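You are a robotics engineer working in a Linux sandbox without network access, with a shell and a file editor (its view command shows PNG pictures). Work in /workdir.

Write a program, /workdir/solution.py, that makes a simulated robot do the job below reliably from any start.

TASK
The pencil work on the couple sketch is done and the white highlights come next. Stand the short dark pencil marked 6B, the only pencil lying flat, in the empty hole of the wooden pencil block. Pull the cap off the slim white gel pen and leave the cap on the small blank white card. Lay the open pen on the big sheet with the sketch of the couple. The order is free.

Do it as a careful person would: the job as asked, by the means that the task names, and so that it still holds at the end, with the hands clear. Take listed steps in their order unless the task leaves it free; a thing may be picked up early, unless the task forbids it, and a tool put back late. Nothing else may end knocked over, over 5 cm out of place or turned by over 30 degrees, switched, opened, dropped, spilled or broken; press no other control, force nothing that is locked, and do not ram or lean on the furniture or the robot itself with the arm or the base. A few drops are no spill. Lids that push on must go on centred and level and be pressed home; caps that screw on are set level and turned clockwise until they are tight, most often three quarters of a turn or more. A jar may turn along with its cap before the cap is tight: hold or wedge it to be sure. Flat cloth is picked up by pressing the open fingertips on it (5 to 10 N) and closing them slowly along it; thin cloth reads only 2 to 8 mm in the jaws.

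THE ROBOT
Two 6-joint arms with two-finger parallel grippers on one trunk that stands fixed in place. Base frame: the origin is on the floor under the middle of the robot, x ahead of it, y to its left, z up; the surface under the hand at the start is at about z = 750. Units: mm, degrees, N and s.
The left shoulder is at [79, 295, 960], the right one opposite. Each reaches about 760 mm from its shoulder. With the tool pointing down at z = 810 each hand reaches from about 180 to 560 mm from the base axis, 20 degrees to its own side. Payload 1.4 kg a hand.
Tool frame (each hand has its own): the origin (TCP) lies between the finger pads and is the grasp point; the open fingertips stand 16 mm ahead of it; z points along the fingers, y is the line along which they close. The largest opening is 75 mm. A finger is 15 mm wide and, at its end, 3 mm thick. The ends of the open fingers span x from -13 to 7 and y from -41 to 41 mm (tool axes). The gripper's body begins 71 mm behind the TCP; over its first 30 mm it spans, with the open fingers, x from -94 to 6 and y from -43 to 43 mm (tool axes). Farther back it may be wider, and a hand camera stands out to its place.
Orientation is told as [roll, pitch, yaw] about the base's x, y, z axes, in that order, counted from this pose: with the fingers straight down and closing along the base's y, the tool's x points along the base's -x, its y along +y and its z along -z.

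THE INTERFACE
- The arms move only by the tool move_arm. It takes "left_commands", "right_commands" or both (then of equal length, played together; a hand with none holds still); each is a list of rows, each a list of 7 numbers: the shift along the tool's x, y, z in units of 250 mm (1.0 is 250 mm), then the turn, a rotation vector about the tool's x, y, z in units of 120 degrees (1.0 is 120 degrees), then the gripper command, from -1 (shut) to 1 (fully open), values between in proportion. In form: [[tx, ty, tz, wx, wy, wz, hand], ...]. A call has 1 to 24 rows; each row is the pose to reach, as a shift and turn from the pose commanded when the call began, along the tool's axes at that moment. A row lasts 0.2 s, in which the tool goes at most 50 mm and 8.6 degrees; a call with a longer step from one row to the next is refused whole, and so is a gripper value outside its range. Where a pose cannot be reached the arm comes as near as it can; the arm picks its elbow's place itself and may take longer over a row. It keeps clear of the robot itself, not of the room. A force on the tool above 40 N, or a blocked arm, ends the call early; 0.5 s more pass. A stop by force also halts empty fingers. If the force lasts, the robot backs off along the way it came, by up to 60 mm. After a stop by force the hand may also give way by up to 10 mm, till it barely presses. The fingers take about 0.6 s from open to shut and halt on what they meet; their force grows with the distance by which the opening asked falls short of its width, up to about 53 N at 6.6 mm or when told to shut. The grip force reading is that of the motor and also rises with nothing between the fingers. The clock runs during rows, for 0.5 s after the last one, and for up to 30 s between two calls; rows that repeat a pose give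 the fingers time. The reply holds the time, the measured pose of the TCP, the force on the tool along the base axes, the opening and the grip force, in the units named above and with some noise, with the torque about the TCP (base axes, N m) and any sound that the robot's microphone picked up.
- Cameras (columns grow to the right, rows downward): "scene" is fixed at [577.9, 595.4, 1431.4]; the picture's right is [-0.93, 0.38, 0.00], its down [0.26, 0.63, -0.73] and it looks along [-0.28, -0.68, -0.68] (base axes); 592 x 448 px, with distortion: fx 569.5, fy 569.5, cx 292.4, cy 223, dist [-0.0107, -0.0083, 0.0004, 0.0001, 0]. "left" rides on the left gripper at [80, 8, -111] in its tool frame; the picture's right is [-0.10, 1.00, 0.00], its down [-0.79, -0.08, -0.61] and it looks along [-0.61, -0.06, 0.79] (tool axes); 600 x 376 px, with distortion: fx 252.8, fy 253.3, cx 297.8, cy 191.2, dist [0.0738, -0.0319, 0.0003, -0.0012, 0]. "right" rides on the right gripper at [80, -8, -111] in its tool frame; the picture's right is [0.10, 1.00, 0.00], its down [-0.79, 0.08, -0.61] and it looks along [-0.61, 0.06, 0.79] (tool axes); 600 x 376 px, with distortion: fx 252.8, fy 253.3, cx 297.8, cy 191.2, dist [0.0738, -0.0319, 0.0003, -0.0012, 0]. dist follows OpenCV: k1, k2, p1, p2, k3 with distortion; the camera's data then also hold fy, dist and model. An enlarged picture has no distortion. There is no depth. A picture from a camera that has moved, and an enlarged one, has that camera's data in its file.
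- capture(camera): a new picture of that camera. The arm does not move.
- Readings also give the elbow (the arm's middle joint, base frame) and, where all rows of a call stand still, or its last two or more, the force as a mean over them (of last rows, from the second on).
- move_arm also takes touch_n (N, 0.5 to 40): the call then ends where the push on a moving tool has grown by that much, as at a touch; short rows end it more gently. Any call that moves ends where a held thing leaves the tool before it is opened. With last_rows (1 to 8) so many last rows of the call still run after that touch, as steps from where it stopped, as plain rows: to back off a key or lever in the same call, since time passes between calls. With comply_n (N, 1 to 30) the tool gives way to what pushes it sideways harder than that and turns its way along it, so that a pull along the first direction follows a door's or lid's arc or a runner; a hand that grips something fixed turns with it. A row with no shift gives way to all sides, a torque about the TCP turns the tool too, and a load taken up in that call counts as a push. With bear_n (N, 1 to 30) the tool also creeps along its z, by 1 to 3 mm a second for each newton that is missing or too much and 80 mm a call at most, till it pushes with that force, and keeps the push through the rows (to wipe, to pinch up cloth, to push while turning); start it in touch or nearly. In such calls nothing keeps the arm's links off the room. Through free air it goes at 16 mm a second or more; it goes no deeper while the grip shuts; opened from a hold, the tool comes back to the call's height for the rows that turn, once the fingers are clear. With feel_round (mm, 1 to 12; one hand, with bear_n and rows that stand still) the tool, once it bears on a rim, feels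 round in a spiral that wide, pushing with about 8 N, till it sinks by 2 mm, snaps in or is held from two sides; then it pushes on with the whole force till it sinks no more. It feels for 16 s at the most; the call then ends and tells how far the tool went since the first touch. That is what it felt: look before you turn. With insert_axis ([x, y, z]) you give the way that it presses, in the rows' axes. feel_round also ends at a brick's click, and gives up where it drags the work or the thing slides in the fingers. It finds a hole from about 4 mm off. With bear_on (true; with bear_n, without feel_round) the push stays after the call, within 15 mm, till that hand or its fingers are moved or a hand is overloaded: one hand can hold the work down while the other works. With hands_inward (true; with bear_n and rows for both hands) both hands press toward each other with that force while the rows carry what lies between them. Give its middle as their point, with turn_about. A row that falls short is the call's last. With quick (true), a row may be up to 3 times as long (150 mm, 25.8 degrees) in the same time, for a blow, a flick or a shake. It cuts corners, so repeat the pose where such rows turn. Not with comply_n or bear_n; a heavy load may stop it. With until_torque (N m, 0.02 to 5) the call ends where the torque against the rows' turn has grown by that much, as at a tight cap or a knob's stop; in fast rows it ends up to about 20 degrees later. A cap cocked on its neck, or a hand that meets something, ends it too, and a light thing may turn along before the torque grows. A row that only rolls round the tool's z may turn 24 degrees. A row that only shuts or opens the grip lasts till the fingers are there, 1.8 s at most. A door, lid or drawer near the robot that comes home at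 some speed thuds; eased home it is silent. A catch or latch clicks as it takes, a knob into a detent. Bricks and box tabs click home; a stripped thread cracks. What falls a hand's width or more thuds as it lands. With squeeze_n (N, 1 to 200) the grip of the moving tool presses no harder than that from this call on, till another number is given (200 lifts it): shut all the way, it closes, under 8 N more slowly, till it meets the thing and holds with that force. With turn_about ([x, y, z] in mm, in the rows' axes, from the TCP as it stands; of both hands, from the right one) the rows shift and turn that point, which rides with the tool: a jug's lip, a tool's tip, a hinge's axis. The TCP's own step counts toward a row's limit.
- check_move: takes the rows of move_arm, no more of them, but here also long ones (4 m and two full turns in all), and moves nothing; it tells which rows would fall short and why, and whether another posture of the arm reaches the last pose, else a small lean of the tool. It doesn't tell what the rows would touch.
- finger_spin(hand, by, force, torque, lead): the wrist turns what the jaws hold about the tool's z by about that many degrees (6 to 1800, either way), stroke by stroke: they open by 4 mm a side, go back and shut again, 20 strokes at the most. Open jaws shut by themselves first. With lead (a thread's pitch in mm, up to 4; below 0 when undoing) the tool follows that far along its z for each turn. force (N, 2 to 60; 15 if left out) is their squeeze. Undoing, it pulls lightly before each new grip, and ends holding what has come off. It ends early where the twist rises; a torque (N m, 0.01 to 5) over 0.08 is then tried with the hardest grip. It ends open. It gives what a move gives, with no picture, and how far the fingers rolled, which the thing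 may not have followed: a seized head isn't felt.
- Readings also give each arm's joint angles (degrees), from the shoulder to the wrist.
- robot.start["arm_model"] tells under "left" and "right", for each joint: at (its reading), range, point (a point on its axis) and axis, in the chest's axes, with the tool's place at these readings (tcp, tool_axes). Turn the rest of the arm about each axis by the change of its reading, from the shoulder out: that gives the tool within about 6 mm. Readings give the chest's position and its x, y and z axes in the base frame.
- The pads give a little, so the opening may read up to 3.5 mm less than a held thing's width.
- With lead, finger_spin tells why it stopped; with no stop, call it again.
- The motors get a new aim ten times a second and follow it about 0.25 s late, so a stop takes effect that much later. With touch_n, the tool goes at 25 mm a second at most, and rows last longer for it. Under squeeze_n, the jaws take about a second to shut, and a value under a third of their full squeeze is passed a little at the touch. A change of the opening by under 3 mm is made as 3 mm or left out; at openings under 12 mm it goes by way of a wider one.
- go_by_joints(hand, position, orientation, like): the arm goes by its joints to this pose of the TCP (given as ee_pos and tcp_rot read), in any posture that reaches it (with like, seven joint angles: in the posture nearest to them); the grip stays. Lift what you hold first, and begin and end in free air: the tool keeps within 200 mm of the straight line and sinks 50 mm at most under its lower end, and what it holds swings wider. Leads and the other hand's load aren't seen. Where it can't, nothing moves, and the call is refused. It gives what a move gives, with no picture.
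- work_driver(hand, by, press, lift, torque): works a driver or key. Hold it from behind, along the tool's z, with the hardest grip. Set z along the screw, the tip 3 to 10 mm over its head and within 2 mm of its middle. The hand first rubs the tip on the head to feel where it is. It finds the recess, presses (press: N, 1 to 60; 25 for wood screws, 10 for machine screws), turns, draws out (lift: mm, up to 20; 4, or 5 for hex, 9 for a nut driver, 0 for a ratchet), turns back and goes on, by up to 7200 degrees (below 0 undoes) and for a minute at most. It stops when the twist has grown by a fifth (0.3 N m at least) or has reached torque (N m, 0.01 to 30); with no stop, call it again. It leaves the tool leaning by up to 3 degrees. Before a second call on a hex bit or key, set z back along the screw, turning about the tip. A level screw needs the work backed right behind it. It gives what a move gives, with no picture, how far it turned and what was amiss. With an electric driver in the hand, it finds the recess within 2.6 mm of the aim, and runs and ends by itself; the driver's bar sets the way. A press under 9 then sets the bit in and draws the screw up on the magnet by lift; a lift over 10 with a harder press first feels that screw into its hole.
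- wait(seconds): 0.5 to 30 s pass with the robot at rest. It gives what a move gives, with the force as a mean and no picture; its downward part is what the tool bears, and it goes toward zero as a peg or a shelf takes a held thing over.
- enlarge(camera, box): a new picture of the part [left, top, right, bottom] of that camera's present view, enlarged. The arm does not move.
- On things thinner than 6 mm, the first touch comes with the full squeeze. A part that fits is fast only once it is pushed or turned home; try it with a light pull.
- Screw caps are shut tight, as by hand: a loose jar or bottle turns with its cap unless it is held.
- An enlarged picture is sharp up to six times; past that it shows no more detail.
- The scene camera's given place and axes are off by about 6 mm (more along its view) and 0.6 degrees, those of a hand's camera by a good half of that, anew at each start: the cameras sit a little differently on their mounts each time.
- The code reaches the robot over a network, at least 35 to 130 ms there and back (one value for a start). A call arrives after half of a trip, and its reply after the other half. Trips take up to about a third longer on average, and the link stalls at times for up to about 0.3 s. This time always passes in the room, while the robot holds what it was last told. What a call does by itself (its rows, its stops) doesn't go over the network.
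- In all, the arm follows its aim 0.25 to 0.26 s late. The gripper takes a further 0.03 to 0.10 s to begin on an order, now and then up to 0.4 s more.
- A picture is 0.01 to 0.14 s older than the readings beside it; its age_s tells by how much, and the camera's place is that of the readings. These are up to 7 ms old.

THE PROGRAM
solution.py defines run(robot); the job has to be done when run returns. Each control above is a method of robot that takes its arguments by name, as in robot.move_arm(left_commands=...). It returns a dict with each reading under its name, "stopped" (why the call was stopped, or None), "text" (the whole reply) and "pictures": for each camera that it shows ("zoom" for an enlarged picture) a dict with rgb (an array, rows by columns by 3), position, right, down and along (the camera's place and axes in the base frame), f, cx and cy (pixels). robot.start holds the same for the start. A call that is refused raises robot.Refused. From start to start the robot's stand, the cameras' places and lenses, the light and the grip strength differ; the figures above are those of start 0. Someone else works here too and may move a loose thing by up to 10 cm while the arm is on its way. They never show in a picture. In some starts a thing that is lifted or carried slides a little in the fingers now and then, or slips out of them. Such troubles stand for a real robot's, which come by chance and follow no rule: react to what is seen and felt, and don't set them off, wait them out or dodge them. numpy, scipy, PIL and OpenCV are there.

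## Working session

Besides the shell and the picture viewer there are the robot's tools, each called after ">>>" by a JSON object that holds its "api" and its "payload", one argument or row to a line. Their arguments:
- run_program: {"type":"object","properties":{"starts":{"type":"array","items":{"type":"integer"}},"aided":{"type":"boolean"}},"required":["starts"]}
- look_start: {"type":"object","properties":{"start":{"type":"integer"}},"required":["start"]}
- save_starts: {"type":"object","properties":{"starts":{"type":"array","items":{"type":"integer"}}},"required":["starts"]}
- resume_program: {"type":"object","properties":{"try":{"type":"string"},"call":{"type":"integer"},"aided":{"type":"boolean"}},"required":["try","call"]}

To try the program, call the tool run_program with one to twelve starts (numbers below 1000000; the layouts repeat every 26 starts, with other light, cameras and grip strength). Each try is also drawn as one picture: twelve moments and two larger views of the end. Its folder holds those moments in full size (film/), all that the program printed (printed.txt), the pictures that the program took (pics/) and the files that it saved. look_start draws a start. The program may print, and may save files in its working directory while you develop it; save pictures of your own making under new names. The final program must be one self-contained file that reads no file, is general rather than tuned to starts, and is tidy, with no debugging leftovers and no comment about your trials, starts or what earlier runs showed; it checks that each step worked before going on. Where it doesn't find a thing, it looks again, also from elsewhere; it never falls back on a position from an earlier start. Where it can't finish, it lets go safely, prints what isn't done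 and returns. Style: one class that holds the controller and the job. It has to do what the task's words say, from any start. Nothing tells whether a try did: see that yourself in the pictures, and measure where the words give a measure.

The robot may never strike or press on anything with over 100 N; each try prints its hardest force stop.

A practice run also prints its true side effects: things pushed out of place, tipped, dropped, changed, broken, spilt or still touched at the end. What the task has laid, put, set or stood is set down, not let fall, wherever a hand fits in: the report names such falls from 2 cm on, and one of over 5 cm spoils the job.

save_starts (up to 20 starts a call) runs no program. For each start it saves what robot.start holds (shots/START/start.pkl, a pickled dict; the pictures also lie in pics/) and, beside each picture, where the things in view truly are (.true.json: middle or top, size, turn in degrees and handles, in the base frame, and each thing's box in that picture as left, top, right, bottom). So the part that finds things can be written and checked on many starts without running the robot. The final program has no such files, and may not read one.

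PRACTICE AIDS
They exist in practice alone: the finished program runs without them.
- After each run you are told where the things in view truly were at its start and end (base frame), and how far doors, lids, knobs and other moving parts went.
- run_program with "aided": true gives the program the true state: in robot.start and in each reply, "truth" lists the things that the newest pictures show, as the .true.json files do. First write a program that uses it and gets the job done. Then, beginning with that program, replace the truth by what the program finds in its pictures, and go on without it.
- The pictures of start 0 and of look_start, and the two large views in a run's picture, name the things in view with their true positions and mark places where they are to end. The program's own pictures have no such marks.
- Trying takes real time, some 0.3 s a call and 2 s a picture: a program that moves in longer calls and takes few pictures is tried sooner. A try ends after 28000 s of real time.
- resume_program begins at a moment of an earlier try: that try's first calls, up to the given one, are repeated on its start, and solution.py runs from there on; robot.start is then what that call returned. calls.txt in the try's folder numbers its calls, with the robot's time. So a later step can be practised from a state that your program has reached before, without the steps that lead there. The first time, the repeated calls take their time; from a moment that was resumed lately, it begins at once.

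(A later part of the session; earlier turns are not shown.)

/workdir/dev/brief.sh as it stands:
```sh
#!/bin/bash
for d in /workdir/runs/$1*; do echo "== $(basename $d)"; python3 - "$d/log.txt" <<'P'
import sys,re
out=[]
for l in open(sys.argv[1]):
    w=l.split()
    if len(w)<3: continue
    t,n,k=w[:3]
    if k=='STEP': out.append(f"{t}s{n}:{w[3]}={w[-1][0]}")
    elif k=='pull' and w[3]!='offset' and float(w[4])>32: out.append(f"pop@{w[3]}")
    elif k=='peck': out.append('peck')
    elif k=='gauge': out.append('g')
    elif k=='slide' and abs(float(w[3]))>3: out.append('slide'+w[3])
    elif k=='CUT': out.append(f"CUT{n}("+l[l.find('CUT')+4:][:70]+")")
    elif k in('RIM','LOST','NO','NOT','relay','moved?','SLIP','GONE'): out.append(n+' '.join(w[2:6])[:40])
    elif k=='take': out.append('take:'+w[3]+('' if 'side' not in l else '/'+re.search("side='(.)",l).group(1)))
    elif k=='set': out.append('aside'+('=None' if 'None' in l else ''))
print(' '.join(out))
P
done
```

>>> {"api": "run_program", "payload": {
  "starts": [108,109,110,111,112,113,114,115,116,117,118,119]
}}

```text
start 108: the program ran to its end; ended at 178 s after 139 calls; force stops 0; side effects: none; picture: runs/016_start108/film.png
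truly, at the start (base frame, mm): drawing pencil middle [280.0, 0.0, 753.0], turned 0.0 degrees; hole 4 of the pencil block top [374.0, -150.0, 758.0], turned 0.0 degrees; gel pen middle [300.0, 150.0, 755.0], turned -90.0 degrees; sketch sheet middle [575.0, 58.0, 750.0], its own corners [[426.0, 162.0, 750.0], [427.0, -48.0, 750.0], [724.0, -47.0, 750.0], [723.0, 163.0, 750.0]], 100% lying open; drawing pencil middle [290.0, -150.0, 845.0], turned 11.0 degrees; drawing pencil middle [346.0, -150.0, 839.0], turned -12.0 degrees; drawing pencil middle [318.0, -150.0, 836.0], turned -7.0 degrees; drawing pencil middle [402.0, -150.0, 845.0], turned -1.0 degrees; drawing pencil middle [430.0, -150.0, 836.0], turned -1.0 degrees; pencil block middle [360.0, -150.0, 775.0], turned 0.0 degrees; pen cap middle [300.0, 93.0, 757.0], turned -90.0 degrees; block eraser middle [500.0, -225.0, 756.0], turned 10.0 degrees; small mount board middle [340.0, 330.0, 751.0], turned -90.0 degrees; battery eraser middle [533.0, -294.0, 759.0], turned -6.0 degrees; eraser button middle [554.0, -297.0, 769.0], slid to -0.0 (shut 0.0, open 2.0); blue artificial flower bunch middle [647.0, -92.0, 784.0], turned -90.0 degrees
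truly, at the end (base frame, mm): drawing pencil middle [374.0, -151.0, 816.0], turned -30.0 degrees; hole 4 of the pencil block top [374.0, -150.0, 758.0], turned 0.0 degrees; gel pen middle [575.0, 57.0, 755.0], turned -20.0 degrees; sketch sheet middle [574.0, 58.0, 750.0], its own corners [[426.0, 163.0, 750.0], [426.0, -47.0, 750.0], [723.0, -47.0, 750.0], [723.0, 163.0, 750.0]], 100% lying open; pen cap middle [338.0, 336.0, 759.0], turned -168.0 degrees; small mount board middle [337.0, 329.0, 751.0], turned -90.0 degrees; drawing pencil middle [290.0, -150.0, 845.0], turned 1.0 degrees; drawing pencil middle [318.0, -150.0, 836.0], turned -1.0 degrees; drawing pencil middle [346.0, -150.0, 839.0], turned 5.0 degrees; drawing pencil middle [402.0, -150.0, 845.0], turned -3.0 degrees; drawing pencil middle [430.0, -150.0, 836.0], turned 2.0 degrees; pencil block middle [360.0, -150.0, 775.0], turned 0.0 degrees; battery eraser middle [533.0, -294.0, 759.0], turned -6.0 degrees; block eraser middle [500.0, -225.0, 756.0], turned 10.0 degrees; eraser button middle [554.0, -297.0, 769.0], slid to -0.0 (shut 0.0, open 2.0); sandpaper lead pointer middle [540.0, -375.0, 754.0], turned 3.0 degrees
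truly, parts that move: eraser button slides from 0 (shut) to 2 (open) mm: -0 at the start, -0 to -0 on the way, -0 at the end; eraser nib turns from 0 (shut) to 360 (open) degrees: -0 at the start, -0 to -0 on the way, -0 at the end

start 109: the program ran to its end; ended at 210 s after 157 calls; force stops 0; side effects: none; picture: runs/016_start109/film.png
truly, at the start (base frame, mm): drawing pencil middle [330.0, -50.0, 753.0], turned 0.0 degrees; hole 4 of the pencil block top [424.0, -200.0, 758.0], turned 0.0 degrees; gel pen middle [350.0, 100.0, 755.0], turned -90.0 degrees; sketch sheet middle [625.0, 8.0, 750.0], its own corners [[476.0, 112.0, 750.0], [477.0, -98.0, 750.0], [774.0, -97.0, 750.0], [773.0, 113.0, 750.0]], 100% lying open; drawing pencil middle [340.0, -200.0, 845.0], turned 11.0 degrees; drawing pencil middle [368.0, -200.0, 836.0], turned -7.0 degrees; drawing pencil middle [396.0, -200.0, 839.0], turned -12.0 degrees; drawing pencil middle [452.0, -200.0, 845.0], turned -1.0 degrees; drawing pencil middle [480.0, -200.0, 836.0], turned -1.0 degrees; pencil block middle [410.0, -200.0, 775.0], turned 0.0 degrees; pen cap middle [350.0, 43.0, 757.0], turned -90.0 degrees; small mount board middle [390.0, 280.0, 751.0], turned -90.0 degrees; block eraser middle [550.0, -275.0, 756.0], turned 10.0 degrees; battery eraser middle [583.0, -344.0, 759.0], turned -6.0 degrees; blending brush middle [645.0, 165.0, 754.0], turned -179.0 degrees; eraser button middle [604.0, -347.0, 769.0], slid to -0.0 (shut 0.0, open 2.0)
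truly, at the end (base frame, mm): drawing pencil middle [423.0, -199.0, 816.0], turned -75.0 degrees; hole 4 of the pencil block top [424.0, -200.0, 758.0], turned 0.0 degrees; gel pen middle [587.0, 7.0, 755.0], turned -53.0 degrees; sketch sheet middle [625.0, 8.0, 750.0], its own corners [[476.0, 112.0, 750.0], [477.0, -98.0, 750.0], [774.0, -97.0, 750.0], [773.0, 113.0, 750.0]], 100% lying open; drawing pencil middle [340.0, -200.0, 845.0], turned 1.0 degrees; drawing pencil middle [368.0, -200.0, 836.0], turned 1.0 degrees; drawing pencil middle [396.0, -200.0, 839.0], turned 16.0 degrees; drawing pencil middle [452.0, -200.0, 845.0], turned 3.0 degrees; pen cap middle [386.0, 279.0, 759.0], turned -89.0 degrees; small mount board middle [390.0, 280.0, 751.0], turned -90.0 degrees; drawing pencil middle [480.0, -200.0, 836.0], turned 16.0 degrees; pencil block middle [410.0, -200.0, 775.0], turned 0.0 degrees; block eraser middle [550.0, -275.0, 756.0], turned 10.0 degrees; battery eraser middle [583.0, -344.0, 759.0], turned -6.0 degrees; eraser button middle [604.0, -347.0, 769.0], slid to -0.0 (shut 0.0, open 2.0); sandpaper lead pointer middle [590.0, -425.0, 754.0], turned 3.0 degrees
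truly, parts that move: eraser button slides from 0 (shut) to 2 (open) mm: -0 at the start, -0 to -0 on the way, -0 at the end; eraser nib turns from 0 (shut) to 360 (open) degrees: -0 at the start, -0 to -0 on the way, -0 at the end

start 110: the program ran to its end; ended at 177 s after 132 calls; force stops 0; side effects: none; picture: runs/016_start110/film.png
truly, at the start (base frame, mm): drawing pencil middle [330.0, 50.0, 753.0], turned 0.0 degrees; hole 4 of the pencil block top [424.0, -100.0, 758.0], turned 0.0 degrees; gel pen middle [350.0, 200.0, 755.0], turned -90.0 degrees; sketch sheet middle [625.0, 108.0, 750.0], its own corners [[476.0, 212.0, 750.0], [477.0, 2.0, 750.0], [774.0, 3.0, 750.0], [773.0, 213.0, 750.0]], 100% lying open; drawing pencil middle [340.0, -100.0, 845.0], turned 11.0 degrees; drawing pencil middle [368.0, -100.0, 836.0], turned -7.0 degrees; drawing pencil middle [396.0, -100.0, 839.0], turned -12.0 degrees; drawing pencil middle [452.0, -100.0, 845.0], turned -1.0 degrees; pen cap middle [350.0, 143.0, 757.0], turned -90.0 degrees; drawing pencil middle [480.0, -100.0, 836.0], turned -1.0 degrees; pencil block middle [410.0, -100.0, 775.0], turned 0.0 degrees; small mount board middle [390.0, 380.0, 751.0], turned -90.0 degrees; block eraser middle [550.0, -175.0, 756.0], turned 10.0 degrees; blending brush middle [645.0, 265.0, 754.0], turned -179.0 degrees; blending stump middle [661.0, 254.0, 755.0], turned 180.0 degrees; battery eraser middle [583.0, -244.0, 759.0], turned -6.0 degrees
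truly, at the end (base frame, mm): drawing pencil middle [424.0, -102.0, 816.0], turned 151.0 degrees; hole 4 of the pencil block top [425.0, -102.0, 758.0], turned -1.0 degrees; gel pen middle [583.0, 108.0, 755.0], turned -51.0 degrees; sketch sheet middle [622.0, 109.0, 750.0], its own corners [[472.0, 212.0, 750.0], [474.0, 2.0, 750.0], [771.0, 5.0, 750.0], [769.0, 215.0, 750.0]], 100% lying open; pen cap middle [384.0, 375.0, 759.0], turned -75.0 degrees; small mount board middle [390.0, 380.0, 751.0], turned -90.0 degrees; drawing pencil middle [341.0, -101.0, 845.0], turned 3.0 degrees; drawing pencil middle [369.0, -102.0, 836.0], turned 3.0 degrees; drawing pencil middle [397.0, -102.0, 839.0], turned 18.0 degrees; drawing pencil middle [453.0, -102.0, 845.0], turned -6.0 degrees; drawing pencil middle [481.0, -103.0, 836.0], turned -1.0 degrees; pencil block middle [411.0, -102.0, 775.0], turned -1.0 degrees; battery eraser middle [583.0, -244.0, 759.0], turned -6.0 degrees; sandpaper lead pointer middle [590.0, -325.0, 754.0], turned 3.0 degrees; block eraser middle [550.0, -175.0, 756.0], turned 10.0 degrees; eraser button middle [604.0, -247.0, 769.0], slid to -0.0 (shut 0.0, open 2.0)
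truly, parts that move: eraser button slides from 0 (shut) to 2 (open) mm: -0 at the start, -0 to -0 on the way, -0 at the end

start 111: the program ran to its end; ended at 179 s after 138 calls; force stops 0; side effects: none; picture: runs/016_start111/film.png
truly, at the start (base frame, mm): drawing pencil middle [280.0, 0.0, 753.0], turned 0.0 degrees; hole 4 of the pencil block top [374.0, -150.0, 758.0], turned 0.0 degrees; gel pen middle [300.0, 150.0, 755.0], turned -90.0 degrees; sketch sheet middle [575.0, 58.0, 750.0], its own corners [[426.0, 162.0, 750.0], [427.0, -48.0, 750.0], [724.0, -47.0, 750.0], [723.0, 163.0, 750.0]], 100% lying open; drawing pencil middle [290.0, -150.0, 845.0], turned 11.0 degrees; drawing pencil middle [318.0, -150.0, 836.0], turned -7.0 degrees; drawing pencil middle [346.0, -150.0, 839.0], turned -12.0 degrees; drawing pencil middle [402.0, -150.0, 845.0], turned -1.0 degrees; drawing pencil middle [430.0, -150.0, 836.0], turned -1.0 degrees; pen cap middle [300.0, 93.0, 757.0], turned -90.0 degrees; pencil block middle [360.0, -150.0, 775.0], turned 0.0 degrees; small mount board middle [340.0, 330.0, 751.0], turned -90.0 degrees; block eraser middle [500.0, -225.0, 756.0], turned 10.0 degrees; battery eraser middle [533.0, -294.0, 759.0], turned -6.0 degrees; eraser button middle [554.0, -297.0, 769.0], slid to -0.0 (shut 0.0, open 2.0); blending brush middle [595.0, 215.0, 754.0], turned -179.0 degrees
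truly, at the end (base frame, mm): drawing pencil middle [374.0, -151.0, 816.0], turned -90.0 degrees; hole 4 of the pencil block top [374.0, -150.0, 758.0], turned 0.0 degrees; gel pen middle [575.0, 58.0, 755.0], turned -41.0 degrees; sketch sheet middle [575.0, 58.0, 750.0], its own corners [[426.0, 162.0, 750.0], [427.0, -48.0, 750.0], [724.0, -47.0, 750.0], [723.0, 163.0, 750.0]], 100% lying open; pen cap middle [337.0, 336.0, 759.0], turned -154.0 degrees; small mount board middle [338.0, 329.0, 751.0], turned -90.0 degrees; drawing pencil middle [318.0, -150.0, 836.0], turned 3.0 degrees; drawing pencil middle [346.0, -150.0, 839.0], turned -1.0 degrees; drawing pencil middle [402.0, -150.0, 845.0], turned 5.0 degrees; drawing pencil middle [430.0, -151.0, 836.0], turned -6.0 degrees; pencil block middle [360.0, -150.0, 775.0], turned 0.0 degrees; battery eraser middle [533.0, -294.0, 759.0], turned -6.0 degrees; block eraser middle [500.0, -225.0, 756.0], turned 10.0 degrees; eraser button middle [554.0, -297.0, 769.0], slid to -0.0 (shut 0.0, open 2.0); sandpaper lead pointer middle [540.0, -375.0, 754.0], turned 3.0 degrees; eraser nib middle [595.0, -301.0, 759.0], turned to -0.0 degrees (shut 0.0, open 360.0)
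truly, parts that move: eraser button slides from 0 (shut) to 2 (open) mm: -0 at the start, -0 to -0 on the way, -0 at the end; eraser nib turns from 0 (shut) to 360 (open) degrees: -0 at the start, -0 to -0 on the way, -0 at the end

start 112: the program ran to its end; ended at 198 s after 136 calls; force stops 0; side effects: none; picture: runs/016_start112/film.png
truly, at the start (base frame, mm): drawing pencil middle [330.0, -50.0, 753.0], turned 0.0 degrees; hole 4 of the pencil block top [424.0, -200.0, 758.0], turned 0.0 degrees; gel pen middle [350.0, 100.0, 755.0], turned -90.0 degrees; sketch sheet middle [625.0, 8.0, 750.0], its own corners [[476.0, 113.0, 750.0], [477.0, -97.0, 750.0], [774.0, -97.0, 750.0], [773.0, 113.0, 750.0]], 100% lying open; drawing pencil middle [340.0, -200.0, 845.0], turned 11.0 degrees; drawing pencil middle [368.0, -200.0, 836.0], turned -7.0 degrees; drawing pencil middle [396.0, -200.0, 839.0], turned -12.0 degrees; drawing pencil middle [452.0, -200.0, 845.0], turned -1.0 degrees; drawing pencil middle [480.0, -200.0, 836.0], turned -1.0 degrees; pencil block middle [410.0, -200.0, 775.0], turned 0.0 degrees; pen cap middle [350.0, 43.0, 757.0], turned -90.0 degrees; small mount board middle [390.0, 280.0, 751.0], turned -90.0 degrees; block eraser middle [550.0, -275.0, 756.0], turned 10.0 degrees; battery eraser middle [584.0, -344.0, 759.0], turned -6.0 degrees; kneaded eraser middle [665.0, -270.0, 756.0]; blue artificial flower bunch middle [697.0, -142.0, 784.0], turned -90.0 degrees
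truly, at the end (base frame, mm): drawing pencil middle [426.0, -196.0, 816.0], turned -82.0 degrees; hole 4 of the pencil block top [427.0, -197.0, 758.0], turned 0.0 degrees; gel pen middle [586.0, 7.0, 755.0], turned -56.0 degrees; sketch sheet middle [625.0, 8.0, 750.0], its own corners [[476.0, 113.0, 750.0], [477.0, -97.0, 750.0], [774.0, -97.0, 750.0], [773.0, 113.0, 750.0]], 100% lying open; drawing pencil middle [343.0, -197.0, 845.0], turned 5.0 degrees; drawing pencil middle [371.0, -197.0, 836.0], turned -4.0 degrees; drawing pencil middle [399.0, -197.0, 839.0], turned 9.0 degrees; drawing pencil middle [455.0, -197.0, 845.0], turned -1.0 degrees; pen cap middle [384.0, 278.0, 759.0], turned 180.0 degrees; small mount board middle [390.0, 280.0, 751.0], turned -90.0 degrees; drawing pencil middle [483.0, -198.0, 836.0], turned 2.0 degrees; pencil block middle [413.0, -197.0, 775.0], turned 0.0 degrees; block eraser middle [550.0, -275.0, 756.0], turned 10.0 degrees; battery eraser middle [584.0, -344.0, 759.0], turned -6.0 degrees; eraser button middle [604.0, -346.0, 769.0], slid to -0.0 (shut 0.0, open 2.0); sandpaper lead pointer middle [590.0, -425.0, 754.0], turned 3.0 degrees
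truly, parts that move: eraser button slides from 0 (shut) to 2 (open) mm: -0 at the start, -0 to -0 on the way, -0 at the end; eraser nib turns from 0 (shut) to 360 (open) degrees: -0 at the start, -0 to -0 on the way, -0 at the end

start 113: the program ran to its end; ended at 193 s after 146 calls; force stops 0; side effects: none; picture: runs/016_start113/film.png
truly, at the start (base frame, mm): drawing pencil middle [330.0, 50.0, 753.0], turned 0.0 degrees; hole 4 of the pencil block top [424.0, -100.0, 758.0], turned 0.0 degrees; gel pen middle [350.0, 200.0, 755.0], turned -90.0 degrees; sketch sheet middle [625.0, 108.0, 750.0], its own corners [[476.0, 212.0, 750.0], [477.0, 2.0, 750.0], [774.0, 3.0, 750.0], [773.0, 213.0, 750.0]], 100% lying open; drawing pencil middle [340.0, -100.0, 845.0], turned 11.0 degrees; drawing pencil middle [368.0, -100.0, 836.0], turned -7.0 degrees; drawing pencil middle [396.0, -100.0, 839.0], turned -12.0 degrees; drawing pencil middle [452.0, -100.0, 845.0], turned -1.0 degrees; pen cap middle [350.0, 143.0, 757.0], turned -90.0 degrees; pencil block middle [410.0, -100.0, 775.0], turned 0.0 degrees; drawing pencil middle [480.0, -100.0, 836.0], turned -1.0 degrees; small mount board middle [390.0, 380.0, 751.0], turned -90.0 degrees; block eraser middle [550.0, -175.0, 756.0], turned 10.0 degrees; battery eraser middle [583.0, -244.0, 759.0], turned -6.0 degrees; blending brush middle [645.0, 265.0, 754.0], turned -179.0 degrees; blending stump middle [661.0, 254.0, 755.0], turned 180.0 degrees
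truly, at the end (base frame, mm): drawing pencil middle [424.0, -100.0, 816.0], turned 90.0 degrees; hole 4 of the pencil block top [424.0, -100.0, 758.0], turned 0.0 degrees; gel pen middle [588.0, 107.0, 755.0], turned -62.0 degrees; sketch sheet middle [625.0, 108.0, 750.0], its own corners [[476.0, 212.0, 750.0], [477.0, 2.0, 750.0], [774.0, 3.0, 750.0], [773.0, 213.0, 750.0]], 100% lying open; pen cap middle [386.0, 377.0, 759.0], turned -77.0 degrees; small mount board middle [390.0, 380.0, 751.0], turned -90.0 degrees; drawing pencil middle [340.0, -100.0, 845.0], turned 3.0 degrees; drawing pencil middle [368.0, -100.0, 836.0], turned 8.0 degrees; drawing pencil middle [396.0, -100.0, 839.0], turned 14.0 degrees; drawing pencil middle [452.0, -100.0, 845.0], turned -6.0 degrees; drawing pencil middle [480.0, -101.0, 836.0], turned 14.0 degrees; pencil block middle [410.0, -100.0, 775.0], turned 0.0 degrees; battery eraser middle [583.0, -244.0, 759.0], turned -6.0 degrees; shavings tray middle [438.0, -652.0, 773.0], turned -90.0 degrees; sandpaper lead pointer middle [590.0, -325.0, 754.0], turned 3.0 degrees; eraser button middle [604.0, -247.0, 769.0], slid to -0.0 (shut 0.0, open 2.0)
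truly, parts that move: eraser button slides from 0 (shut) to 2 (open) mm: -0 at the start, -0 to -0 on the way, -0 at the end

start 114: the program ran to its end; ended at 183 s after 136 calls; force stops 0; side effects: none; picture: runs/016_start114/film.png
truly, at the start (base frame, mm): drawing pencil middle [280.0, 0.0, 753.0], turned 0.0 degrees; hole 4 of the pencil block top [374.0, -150.0, 758.0], turned 0.0 degrees; gel pen middle [300.0, 150.0, 755.0], turned -90.0 degrees; sketch sheet middle [575.0, 58.0, 750.0], its own corners [[426.0, 162.0, 750.0], [427.0, -48.0, 750.0], [724.0, -47.0, 750.0], [723.0, 163.0, 750.0]], 100% lying open; drawing pencil middle [290.0, -150.0, 845.0], turned 11.0 degrees; drawing pencil middle [318.0, -150.0, 836.0], turned -7.0 degrees; drawing pencil middle [346.0, -150.0, 839.0], turned -12.0 degrees; drawing pencil middle [402.0, -150.0, 845.0], turned -1.0 degrees; pen cap middle [300.0, 93.0, 757.0], turned -90.0 degrees; drawing pencil middle [430.0, -150.0, 836.0], turned -1.0 degrees; pencil block middle [360.0, -150.0, 775.0], turned 0.0 degrees; small mount board middle [340.0, 330.0, 751.0], turned -90.0 degrees; block eraser middle [500.0, -225.0, 756.0], turned 10.0 degrees; battery eraser middle [533.0, -294.0, 759.0], turned -6.0 degrees; blending brush middle [595.0, 215.0, 754.0], turned -179.0 degrees; blending stump middle [611.0, 204.0, 755.0], turned 180.0 degrees
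truly, at the end (base frame, mm): drawing pencil middle [375.0, -151.0, 816.0], turned -58.0 degrees; hole 4 of the pencil block top [374.0, -151.0, 758.0], turned 0.0 degrees; gel pen middle [577.0, 57.0, 755.0], turned -29.0 degrees; sketch sheet middle [575.0, 58.0, 750.0], its own corners [[426.0, 162.0, 750.0], [427.0, -48.0, 750.0], [724.0, -47.0, 750.0], [723.0, 163.0, 750.0]], 100% lying open; pen cap middle [339.0, 323.0, 759.0], turned -18.0 degrees; small mount board middle [340.0, 330.0, 751.0], turned -90.0 degrees; drawing pencil middle [290.0, -150.0, 845.0], turned 1.0 degrees; drawing pencil middle [318.0, -151.0, 836.0], turned 4.0 degrees; drawing pencil middle [346.0, -151.0, 839.0], turned 1.0 degrees; drawing pencil middle [402.0, -151.0, 845.0], turned 0.0 degrees; drawing pencil middle [430.0, -152.0, 836.0], turned 2.0 degrees; pencil block middle [360.0, -151.0, 775.0], turned 0.0 degrees; battery eraser middle [533.0, -294.0, 759.0], turned -6.0 degrees; block eraser middle [500.0, -225.0, 756.0], turned 10.0 degrees; eraser button middle [554.0, -297.0, 769.0], slid to -0.0 (shut 0.0, open 2.0); sandpaper lead pointer middle [540.0, -375.0, 754.0], turned 3.0 degrees
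truly, parts that move: eraser button slides from 0 (shut) to 2 (open) mm: -0 at the start, -0 to -0 on the way, -0 at the end; eraser nib turns from 0 (shut) to 360 (open) degrees: -0 at the start, -0 to -0 on the way, -0 at the end

start 115: the program ran to its end; ended at 193 s after 152 calls; force stops 0; side effects: none; picture: runs/016_start115/film.png
truly, at the start (base frame, mm): drawing pencil middle [330.0, -50.0, 753.0], turned 0.0 degrees; hole 4 of the pencil block top [424.0, -200.0, 758.0], turned 0.0 degrees; gel pen middle [350.0, 100.0, 755.0], turned -90.0 degrees; sketch sheet middle [625.0, 8.0, 750.0], its own corners [[476.0, 112.0, 750.0], [477.0, -98.0, 750.0], [774.0, -97.0, 750.0], [773.0, 113.0, 750.0]], 100% lying open; drawing pencil middle [340.0, -200.0, 845.0], turned 11.0 degrees; drawing pencil middle [368.0, -200.0, 836.0], turned -7.0 degrees; drawing pencil middle [396.0, -200.0, 839.0], turned -12.0 degrees; drawing pencil middle [452.0, -200.0, 845.0], turned -1.0 degrees; pen cap middle [350.0, 43.0, 757.0], turned -90.0 degrees; drawing pencil middle [480.0, -200.0, 836.0], turned -1.0 degrees; pencil block middle [410.0, -200.0, 775.0], turned 0.0 degrees; small mount board middle [390.0, 280.0, 751.0], turned -90.0 degrees; block eraser middle [550.0, -275.0, 756.0], turned 10.0 degrees; blending brush middle [645.0, 165.0, 754.0], turned -179.0 degrees; blending stump middle [661.0, 154.0, 755.0], turned 180.0 degrees; battery eraser middle [583.0, -344.0, 759.0], turned -6.0 degrees
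truly, at the end (base frame, mm): drawing pencil middle [423.0, -199.0, 816.0], turned 18.0 degrees; hole 4 of the pencil block top [424.0, -200.0, 758.0], turned 0.0 degrees; gel pen middle [586.0, 8.0, 755.0], turned -60.0 degrees; sketch sheet middle [625.0, 8.0, 750.0], its own corners [[476.0, 112.0, 750.0], [477.0, -98.0, 750.0], [774.0, -97.0, 750.0], [773.0, 113.0, 750.0]], 100% lying open; drawing pencil middle [340.0, -200.0, 845.0], turned 9.0 degrees; drawing pencil middle [368.0, -200.0, 836.0], turned 5.0 degrees; drawing pencil middle [396.0, -200.0, 839.0], turned 9.0 degrees; drawing pencil middle [452.0, -200.0, 845.0], turned -3.0 degrees; pen cap middle [390.0, 278.0, 759.0], turned -91.0 degrees; small mount board middle [390.0, 280.0, 751.0], turned -90.0 degrees; drawing pencil middle [480.0, -200.0, 836.0], turned -2.0 degrees; pencil block middle [410.0, -200.0, 775.0], turned 0.0 degrees; block eraser middle [550.0, -275.0, 756.0], turned 10.0 degrees; battery eraser middle [583.0, -344.0, 759.0], turned -6.0 degrees; eraser button middle [604.0, -347.0, 769.0], slid to -0.0 (shut 0.0, open 2.0); sandpaper lead pointer middle [590.0, -425.0, 754.0], turned 3.0 degrees
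truly, parts that move: eraser button slides from 0 (shut) to 2 (open) mm: -0 at the start, -0 to -0 on the way, -0 at the end; eraser nib turns from 0 (shut) to 360 (open) degrees: -0 at the start, -0 to -0 on the way, -0 at the end

start 116: the program ran to its end; ended at 283 s after 200 calls; force stops 0; side effects: none; picture: runs/016_start116/film.png
truly, at the start (base frame, mm): drawing pencil middle [330.0, 50.0, 753.0], turned 0.0 degrees; hole 4 of the pencil block top [424.0, -100.0, 758.0], turned 0.0 degrees; gel pen middle [350.0, 200.0, 755.0], turned -90.0 degrees; sketch sheet middle [625.0, 108.0, 750.0], its own corners [[476.0, 212.0, 750.0], [477.0, 2.0, 750.0], [774.0, 3.0, 750.0], [773.0, 213.0, 750.0]], 100% lying open; drawing pencil middle [340.0, -100.0, 845.0], turned 11.0 degrees; drawing pencil middle [368.0, -100.0, 836.0], turned -7.0 degrees; drawing pencil middle [396.0, -100.0, 839.0], turned -12.0 degrees; pen cap middle [350.0, 143.0, 757.0], turned -90.0 degrees; drawing pencil middle [452.0, -100.0, 845.0], turned -1.0 degrees; pencil block middle [410.0, -100.0, 775.0], turned 0.0 degrees; drawing pencil middle [480.0, -100.0, 836.0], turned -1.0 degrees; small mount board middle [390.0, 380.0, 751.0], turned -90.0 degrees; block eraser middle [550.0, -175.0, 756.0], turned 10.0 degrees; blending brush middle [645.0, 265.0, 754.0], turned -179.0 degrees; blending stump middle [661.0, 254.0, 755.0], turned 180.0 degrees; battery eraser middle [583.0, -244.0, 759.0], turned -6.0 degrees
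truly, at the end (base frame, mm): drawing pencil middle [428.0, -97.0, 816.0], turned 31.0 degrees; hole 4 of the pencil block top [425.0, -99.0, 758.0], turned 0.0 degrees; gel pen middle [566.0, 94.0, 755.0], turned -33.0 degrees; sketch sheet middle [625.0, 108.0, 750.0], its own corners [[476.0, 213.0, 750.0], [477.0, 3.0, 750.0], [774.0, 3.0, 750.0], [773.0, 213.0, 750.0]], 100% lying open; pen cap middle [386.0, 376.0, 759.0], turned -163.0 degrees; small mount board middle [390.0, 380.0, 751.0], turned -90.0 degrees; drawing pencil middle [341.0, -99.0, 845.0], turned 5.0 degrees; drawing pencil middle [369.0, -99.0, 836.0], turned -1.0 degrees; drawing pencil middle [397.0, -99.0, 839.0], turned 9.0 degrees; drawing pencil middle [453.0, -98.0, 845.0], turned 7.0 degrees; drawing pencil middle [481.0, -98.0, 836.0], turned 6.0 degrees; pencil block middle [411.0, -99.0, 775.0], turned 0.0 degrees; battery eraser middle [583.0, -244.0, 759.0], turned -6.0 degrees; sandpaper lead pointer middle [590.0, -325.0, 754.0], turned 3.0 degrees; shavings tray middle [438.0, -652.0, 773.0], turned -90.0 degrees; block eraser middle [550.0, -175.0, 756.0], turned 10.0 degrees
truly, parts that move: eraser button slides from 0 (shut) to 2 (open) mm: -0 at the start, -0 to -0 on the way, -0 at the end; eraser nib turns from 0 (shut) to 360 (open) degrees: -0 at the start, -0 to -0 on the way, -0 at the end

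start 117: the program ran to its end; ended at 205 s after 186 calls; force stops 0; side effects: none; picture: runs/016_start117/film.png
truly, at the start (base frame, mm): drawing pencil middle [280.0, 0.0, 753.0], turned 0.0 degrees; hole 4 of the pencil block top [374.0, -150.0, 758.0], turned 0.0 degrees; gel pen middle [300.0, 150.0, 755.0], turned -90.0 degrees; sketch sheet middle [575.0, 58.0, 750.0], its own corners [[426.0, 163.0, 750.0], [427.0, -47.0, 750.0], [724.0, -47.0, 750.0], [723.0, 163.0, 750.0]], 100% lying open; drawing pencil middle [290.0, -150.0, 845.0], turned 11.0 degrees; drawing pencil middle [346.0, -150.0, 839.0], turned -12.0 degrees; drawing pencil middle [318.0, -150.0, 836.0], turned -7.0 degrees; drawing pencil middle [402.0, -150.0, 845.0], turned -1.0 degrees; drawing pencil middle [430.0, -150.0, 836.0], turned -1.0 degrees; pencil block middle [360.0, -150.0, 775.0], turned 0.0 degrees; pen cap middle [300.0, 93.0, 757.0], turned -90.0 degrees; small mount board middle [340.0, 330.0, 751.0], turned -90.0 degrees; block eraser middle [500.0, -225.0, 756.0], turned 10.0 degrees; blending brush middle [595.0, 215.0, 754.0], turned -179.0 degrees; blending stump middle [611.0, 204.0, 755.0], turned 180.0 degrees; battery eraser middle [534.0, -294.0, 759.0], turned -6.0 degrees
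truly, at the end (base frame, mm): drawing pencil middle [375.0, -150.0, 816.0], turned 88.0 degrees; hole 4 of the pencil block top [374.0, -150.0, 758.0], turned 0.0 degrees; gel pen middle [573.0, 56.0, 755.0], turned -26.0 degrees; sketch sheet middle [575.0, 58.0, 750.0], its own corners [[426.0, 163.0, 750.0], [427.0, -47.0, 750.0], [724.0, -47.0, 750.0], [723.0, 163.0, 750.0]], 100% lying open; pen cap middle [339.0, 336.0, 759.0], turned -150.0 degrees; small mount board middle [340.0, 330.0, 751.0], turned -90.0 degrees; drawing pencil middle [290.0, -150.0, 845.0], turned 5.0 degrees; drawing pencil middle [318.0, -150.0, 836.0], turned -1.0 degrees; drawing pencil middle [346.0, -150.0, 839.0], turned 4.0 degrees; drawing pencil middle [402.0, -150.0, 845.0], turned -3.0 degrees; drawing pencil middle [430.0, -150.0, 836.0], turned 0.0 degrees; pencil block middle [360.0, -150.0, 775.0], turned 0.0 degrees; battery eraser middle [534.0, -294.0, 759.0], turned -6.0 degrees; block eraser middle [500.0, -225.0, 756.0], turned 10.0 degrees; eraser button middle [554.0, -296.0, 769.0], slid to -0.0 (shut 0.0, open 2.0); sandpaper lead pointer middle [540.0, -375.0, 754.0], turned 3.0 degrees
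truly, parts that move: eraser button slides from 0 (shut) to 2 (open) mm: -0 at the start, -0 to -0 on the way, -0 at the end; eraser nib turns from 0 (shut) to 360 (open) degrees: -0 at the start, -0 to -0 on the way, -0 at the end

start 118: the program ran to its end; ended at 228 s after 185 calls; force stops 0; side effects: none; picture: runs/016_start118/film.png
truly, at the start (base frame, mm): drawing pencil middle [330.0, -50.0, 753.0], turned 0.0 degrees; hole 4 of the pencil block top [424.0, -200.0, 758.0], turned 0.0 degrees; gel pen middle [350.0, 100.0, 755.0], turned -90.0 degrees; sketch sheet middle [625.0, 8.0, 750.0], its own corners [[476.0, 112.0, 750.0], [477.0, -98.0, 750.0], [774.0, -97.0, 750.0], [773.0, 113.0, 750.0]], 100% lying open; drawing pencil middle [340.0, -200.0, 845.0], turned 11.0 degrees; drawing pencil middle [368.0, -200.0, 836.0], turned -7.0 degrees; drawing pencil middle [396.0, -200.0, 839.0], turned -12.0 degrees; drawing pencil middle [452.0, -200.0, 845.0], turned -1.0 degrees; drawing pencil middle [480.0, -200.0, 836.0], turned -1.0 degrees; pen cap middle [350.0, 43.0, 757.0], turned -90.0 degrees; pencil block middle [410.0, -200.0, 775.0], turned 0.0 degrees; small mount board middle [390.0, 280.0, 751.0], turned -90.0 degrees; block eraser middle [550.0, -275.0, 756.0], turned 10.0 degrees; battery eraser middle [583.0, -344.0, 759.0], turned -6.0 degrees; eraser button middle [604.0, -347.0, 769.0], slid to -0.0 (shut 0.0, open 2.0); blending brush middle [645.0, 165.0, 754.0], turned -179.0 degrees
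truly, at the end (base frame, mm): drawing pencil middle [426.0, -199.0, 816.0], turned -44.0 degrees; hole 4 of the pencil block top [426.0, -199.0, 758.0], turned 0.0 degrees; gel pen middle [588.0, 8.0, 755.0], turned -76.0 degrees; sketch sheet middle [625.0, 8.0, 750.0], its own corners [[476.0, 112.0, 750.0], [477.0, -98.0, 750.0], [774.0, -97.0, 750.0], [773.0, 113.0, 750.0]], 100% lying open; drawing pencil middle [342.0, -199.0, 845.0], turned 8.0 degrees; drawing pencil middle [370.0, -199.0, 836.0], turned -5.0 degrees; drawing pencil middle [398.0, -199.0, 839.0], turned 6.0 degrees; pen cap middle [385.0, 274.0, 759.0], turned -150.0 degrees; drawing pencil middle [454.0, -199.0, 845.0], turned -1.0 degrees; small mount board middle [390.0, 280.0, 751.0], turned -90.0 degrees; drawing pencil middle [482.0, -199.0, 836.0], turned -1.0 degrees; pencil block middle [412.0, -199.0, 775.0], turned 0.0 degrees; block eraser middle [550.0, -275.0, 756.0], turned 10.0 degrees; battery eraser middle [583.0, -344.0, 759.0], turned -6.0 degrees; eraser button middle [604.0, -347.0, 769.0], slid to -0.0 (shut 0.0, open 2.0); sandpaper lead pointer middle [590.0, -425.0, 754.0], turned 3.0 degrees
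truly, parts that move: eraser button slides from 0 (shut) to 2 (open) mm: -0 at the start, -0 to -0 on the way, -0 at the end; eraser nib turns from 0 (shut) to 360 (open) degrees: -0 at the start, -0 to -0 on the way, -0 at the end

start 119: the program ran to its end; ended at 219 s after 184 calls; force stops 0; side effects: none; picture: runs/016_start119/film.png
truly, at the start (base frame, mm): drawing pencil middle [280.0, 0.0, 753.0], turned 0.0 degrees; hole 4 of the pencil block top [374.0, -150.0, 758.0], turned 0.0 degrees; gel pen middle [300.0, 150.0, 755.0], turned -90.0 degrees; sketch sheet middle [575.0, 58.0, 750.0], its own corners [[426.0, 163.0, 750.0], [427.0, -47.0, 750.0], [724.0, -47.0, 750.0], [723.0, 163.0, 750.0]], 100% lying open; drawing pencil middle [290.0, -150.0, 845.0], turned 11.0 degrees; drawing pencil middle [318.0, -150.0, 836.0], turned -7.0 degrees; drawing pencil middle [346.0, -150.0, 839.0], turned -12.0 degrees; drawing pencil middle [402.0, -150.0, 845.0], turned -1.0 degrees; drawing pencil middle [430.0, -150.0, 836.0], turned -1.0 degrees; pencil block middle [360.0, -150.0, 775.0], turned 0.0 degrees; pen cap middle [300.0, 93.0, 757.0], turned -90.0 degrees; small mount board middle [340.0, 330.0, 751.0], turned -90.0 degrees; block eraser middle [500.0, -225.0, 756.0], turned 10.0 degrees; blending brush middle [595.0, 215.0, 754.0], turned -179.0 degrees; blending stump middle [611.0, 204.0, 755.0], turned 180.0 degrees; battery eraser middle [534.0, -294.0, 759.0], turned -6.0 degrees
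truly, at the end (base frame, mm): drawing pencil middle [373.0, -148.0, 816.0], turned 30.0 degrees; hole 4 of the pencil block top [373.0, -148.0, 758.0], turned 1.0 degrees; gel pen middle [575.0, 58.0, 755.0], turned -42.0 degrees; sketch sheet middle [574.0, 58.0, 750.0], its own corners [[425.0, 162.0, 750.0], [426.0, -48.0, 750.0], [723.0, -46.0, 750.0], [722.0, 164.0, 750.0]], 100% lying open; pen cap middle [341.0, 336.0, 759.0], turned 109.0 degrees; small mount board middle [340.0, 330.0, 751.0], turned -90.0 degrees; drawing pencil middle [289.0, -149.0, 845.0], turned -1.0 degrees; drawing pencil middle [317.0, -149.0, 836.0], turned 12.0 degrees; drawing pencil middle [345.0, -148.0, 839.0], turned -2.0 degrees; drawing pencil middle [401.0, -148.0, 845.0], turned 8.0 degrees; drawing pencil middle [429.0, -147.0, 836.0], turned 19.0 degrees; pencil block middle [359.0, -148.0, 775.0], turned 1.0 degrees; battery eraser middle [534.0, -294.0, 759.0], turned -6.0 degrees; block eraser middle [500.0, -225.0, 756.0], turned 10.0 degrees; eraser button middle [554.0, -296.0, 769.0], slid to -0.0 (shut 0.0, open 2.0); sandpaper lead pointer middle [540.0, -375.0, 754.0], turned 3.0 degrees
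truly, parts that move: eraser button slides from 0 (shut) to 2 (open) mm: -0 at the start, -0 to -0 on the way, -0 at the end; eraser nib turns from 0 (shut) to 360 (open) degrees: -0 at the start, -0 to -0 on the way, -0 at the end
```

```bash
cd /workdir; dev/brief.sh 016
```

```text
== 016_start108
take:pencil/l g g peck 63s#26:stand=T take:capped/l pop@20.00 aside 117s#31:pull=T 135s#33:lay=T take:cap/l 170s#38:leave=T 170s#40:stand=T 170s#40:pull=T 173s#41:lay=T
== 016_start109
take:pencil/r g peck g g peck 82s#29:stand=T take:capped/l CUT#30(None ["right hand out of reach, approached as far as the arm can: row ) 95s#30:pull=F 95s#30:lay=F 95s#30:leave=F take:capped/l pop@14.00 aside 150s#35:pull=T 167s#37:lay=T take:cap/l 200s#42:leave=T 200s#44:stand=T 200s#44:pull=T 204s#45:lay=T
== 016_start110
take:pencil/l g peck 53s#20:stand=T take:capped/l pop@17.00 aside 113s#25:pull=T 134s#27:lay=T take:cap/l 169s#32:leave=T 169s#34:stand=T 169s#34:pull=T 173s#35:lay=T
== 016_start111
take:pencil/l g peck 63s#22:stand=T take:capped/l pop@17.00 aside 120s#27:pull=T 140s#29:lay=T take:cap/l 170s#34:leave=T 170s#36:stand=T 170s#36:pull=T 174s#37:lay=T
== 016_start112
take:pencil/r g peck 75s#21:stand=T take:capped/l pop@17.00 aside 135s#26:pull=T 153s#28:lay=T take:cap/l 187s#33:leave=T 187s#35:stand=T 187s#35:pull=T 193s#36:lay=T
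== 016_start113
take:pencil/l g g peck 71s#25:stand=T take:capped/l pop@17.00 aside 129s#30:pull=T 149s#32:lay=T take:cap/l 187s#37:leave=T 187s#39:stand=T 187s#39:pull=T 190s#41:lay=T
== 016_start114
take:pencil/l g peck 65s#22:stand=T take:capped/l pop@17.00 aside 124s#27:pull=T 143s#29:lay=T take:cap/l 177s#34:leave=T 177s#36:stand=T 177s#36:pull=T 180s#37:lay=T
== 016_start115
take:pencil/r g peck #21RIM [-0.4 2.2 -0.4] g g peck 77s#30:stand=T take:capped/l pop@28.00 aside 130s#35:pull=T 148s#37:lay=T take:cap/l 180s#42:leave=T 180s#44:stand=T 180s#44:pull=T 188s#45:lay=T
== 016_start116
take:pencil #8relay (namespace(side='left', along=0.0, aside take:pencil/r #14moved? card 48.10 3.12 #14moved? sheet 28.12 6.71 #18moved? card 54.06 3.39 #18moved? sheet 28.39 12.47 g g peck 102s#26:stand=T take:capped/l pop@17.00 aside 160s#31:pull=T aside take:pen/l 212s#36:lay=T take:cap/l 244s#41:leave=T 244s#43:stand=T 244s#43:pull=T #44moved? card 128.38 126.57 #44moved? sheet 128.38 126.40 take:pen/l 276s#48:lay=T 279s#49:leave=T 279s#51:stand=T 279s#51:pull=T
== 016_start117
take:pencil/l g peck g g g peck g g g peck 93s#47:stand=T take:capped/l pop@20.00 aside 144s#52:pull=T 166s#57:lay=T take:cap/l 198s#62:leave=T 198s#64:stand=T 198s#64:pull=T 202s#65:lay=T
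== 016_start118
take:pencil/r g g peck #24RIM [ 2.7 -0. g peck #28RIM [3.1 2.4 1.7] g g peck 105s#37:stand=T take:capped/l pop@20.00 aside 163s#42:pull=T 182s#44:lay=T take:cap/l 217s#51:leave=T 217s#52:stand=T 217s#52:pull=T 222s#53:lay=T
== 016_start119
take:pencil/l g peck #21RIM [0.5 0.1 0.1] g g g peck g peck 100s#39:stand=T take:capped/l pop@17.00 aside 155s#44:pull=T 176s#46:lay=T take:cap/l 210s#51:leave=T 210s#53:stand=T 210s#53:pull=T 214s#54:lay=T
```

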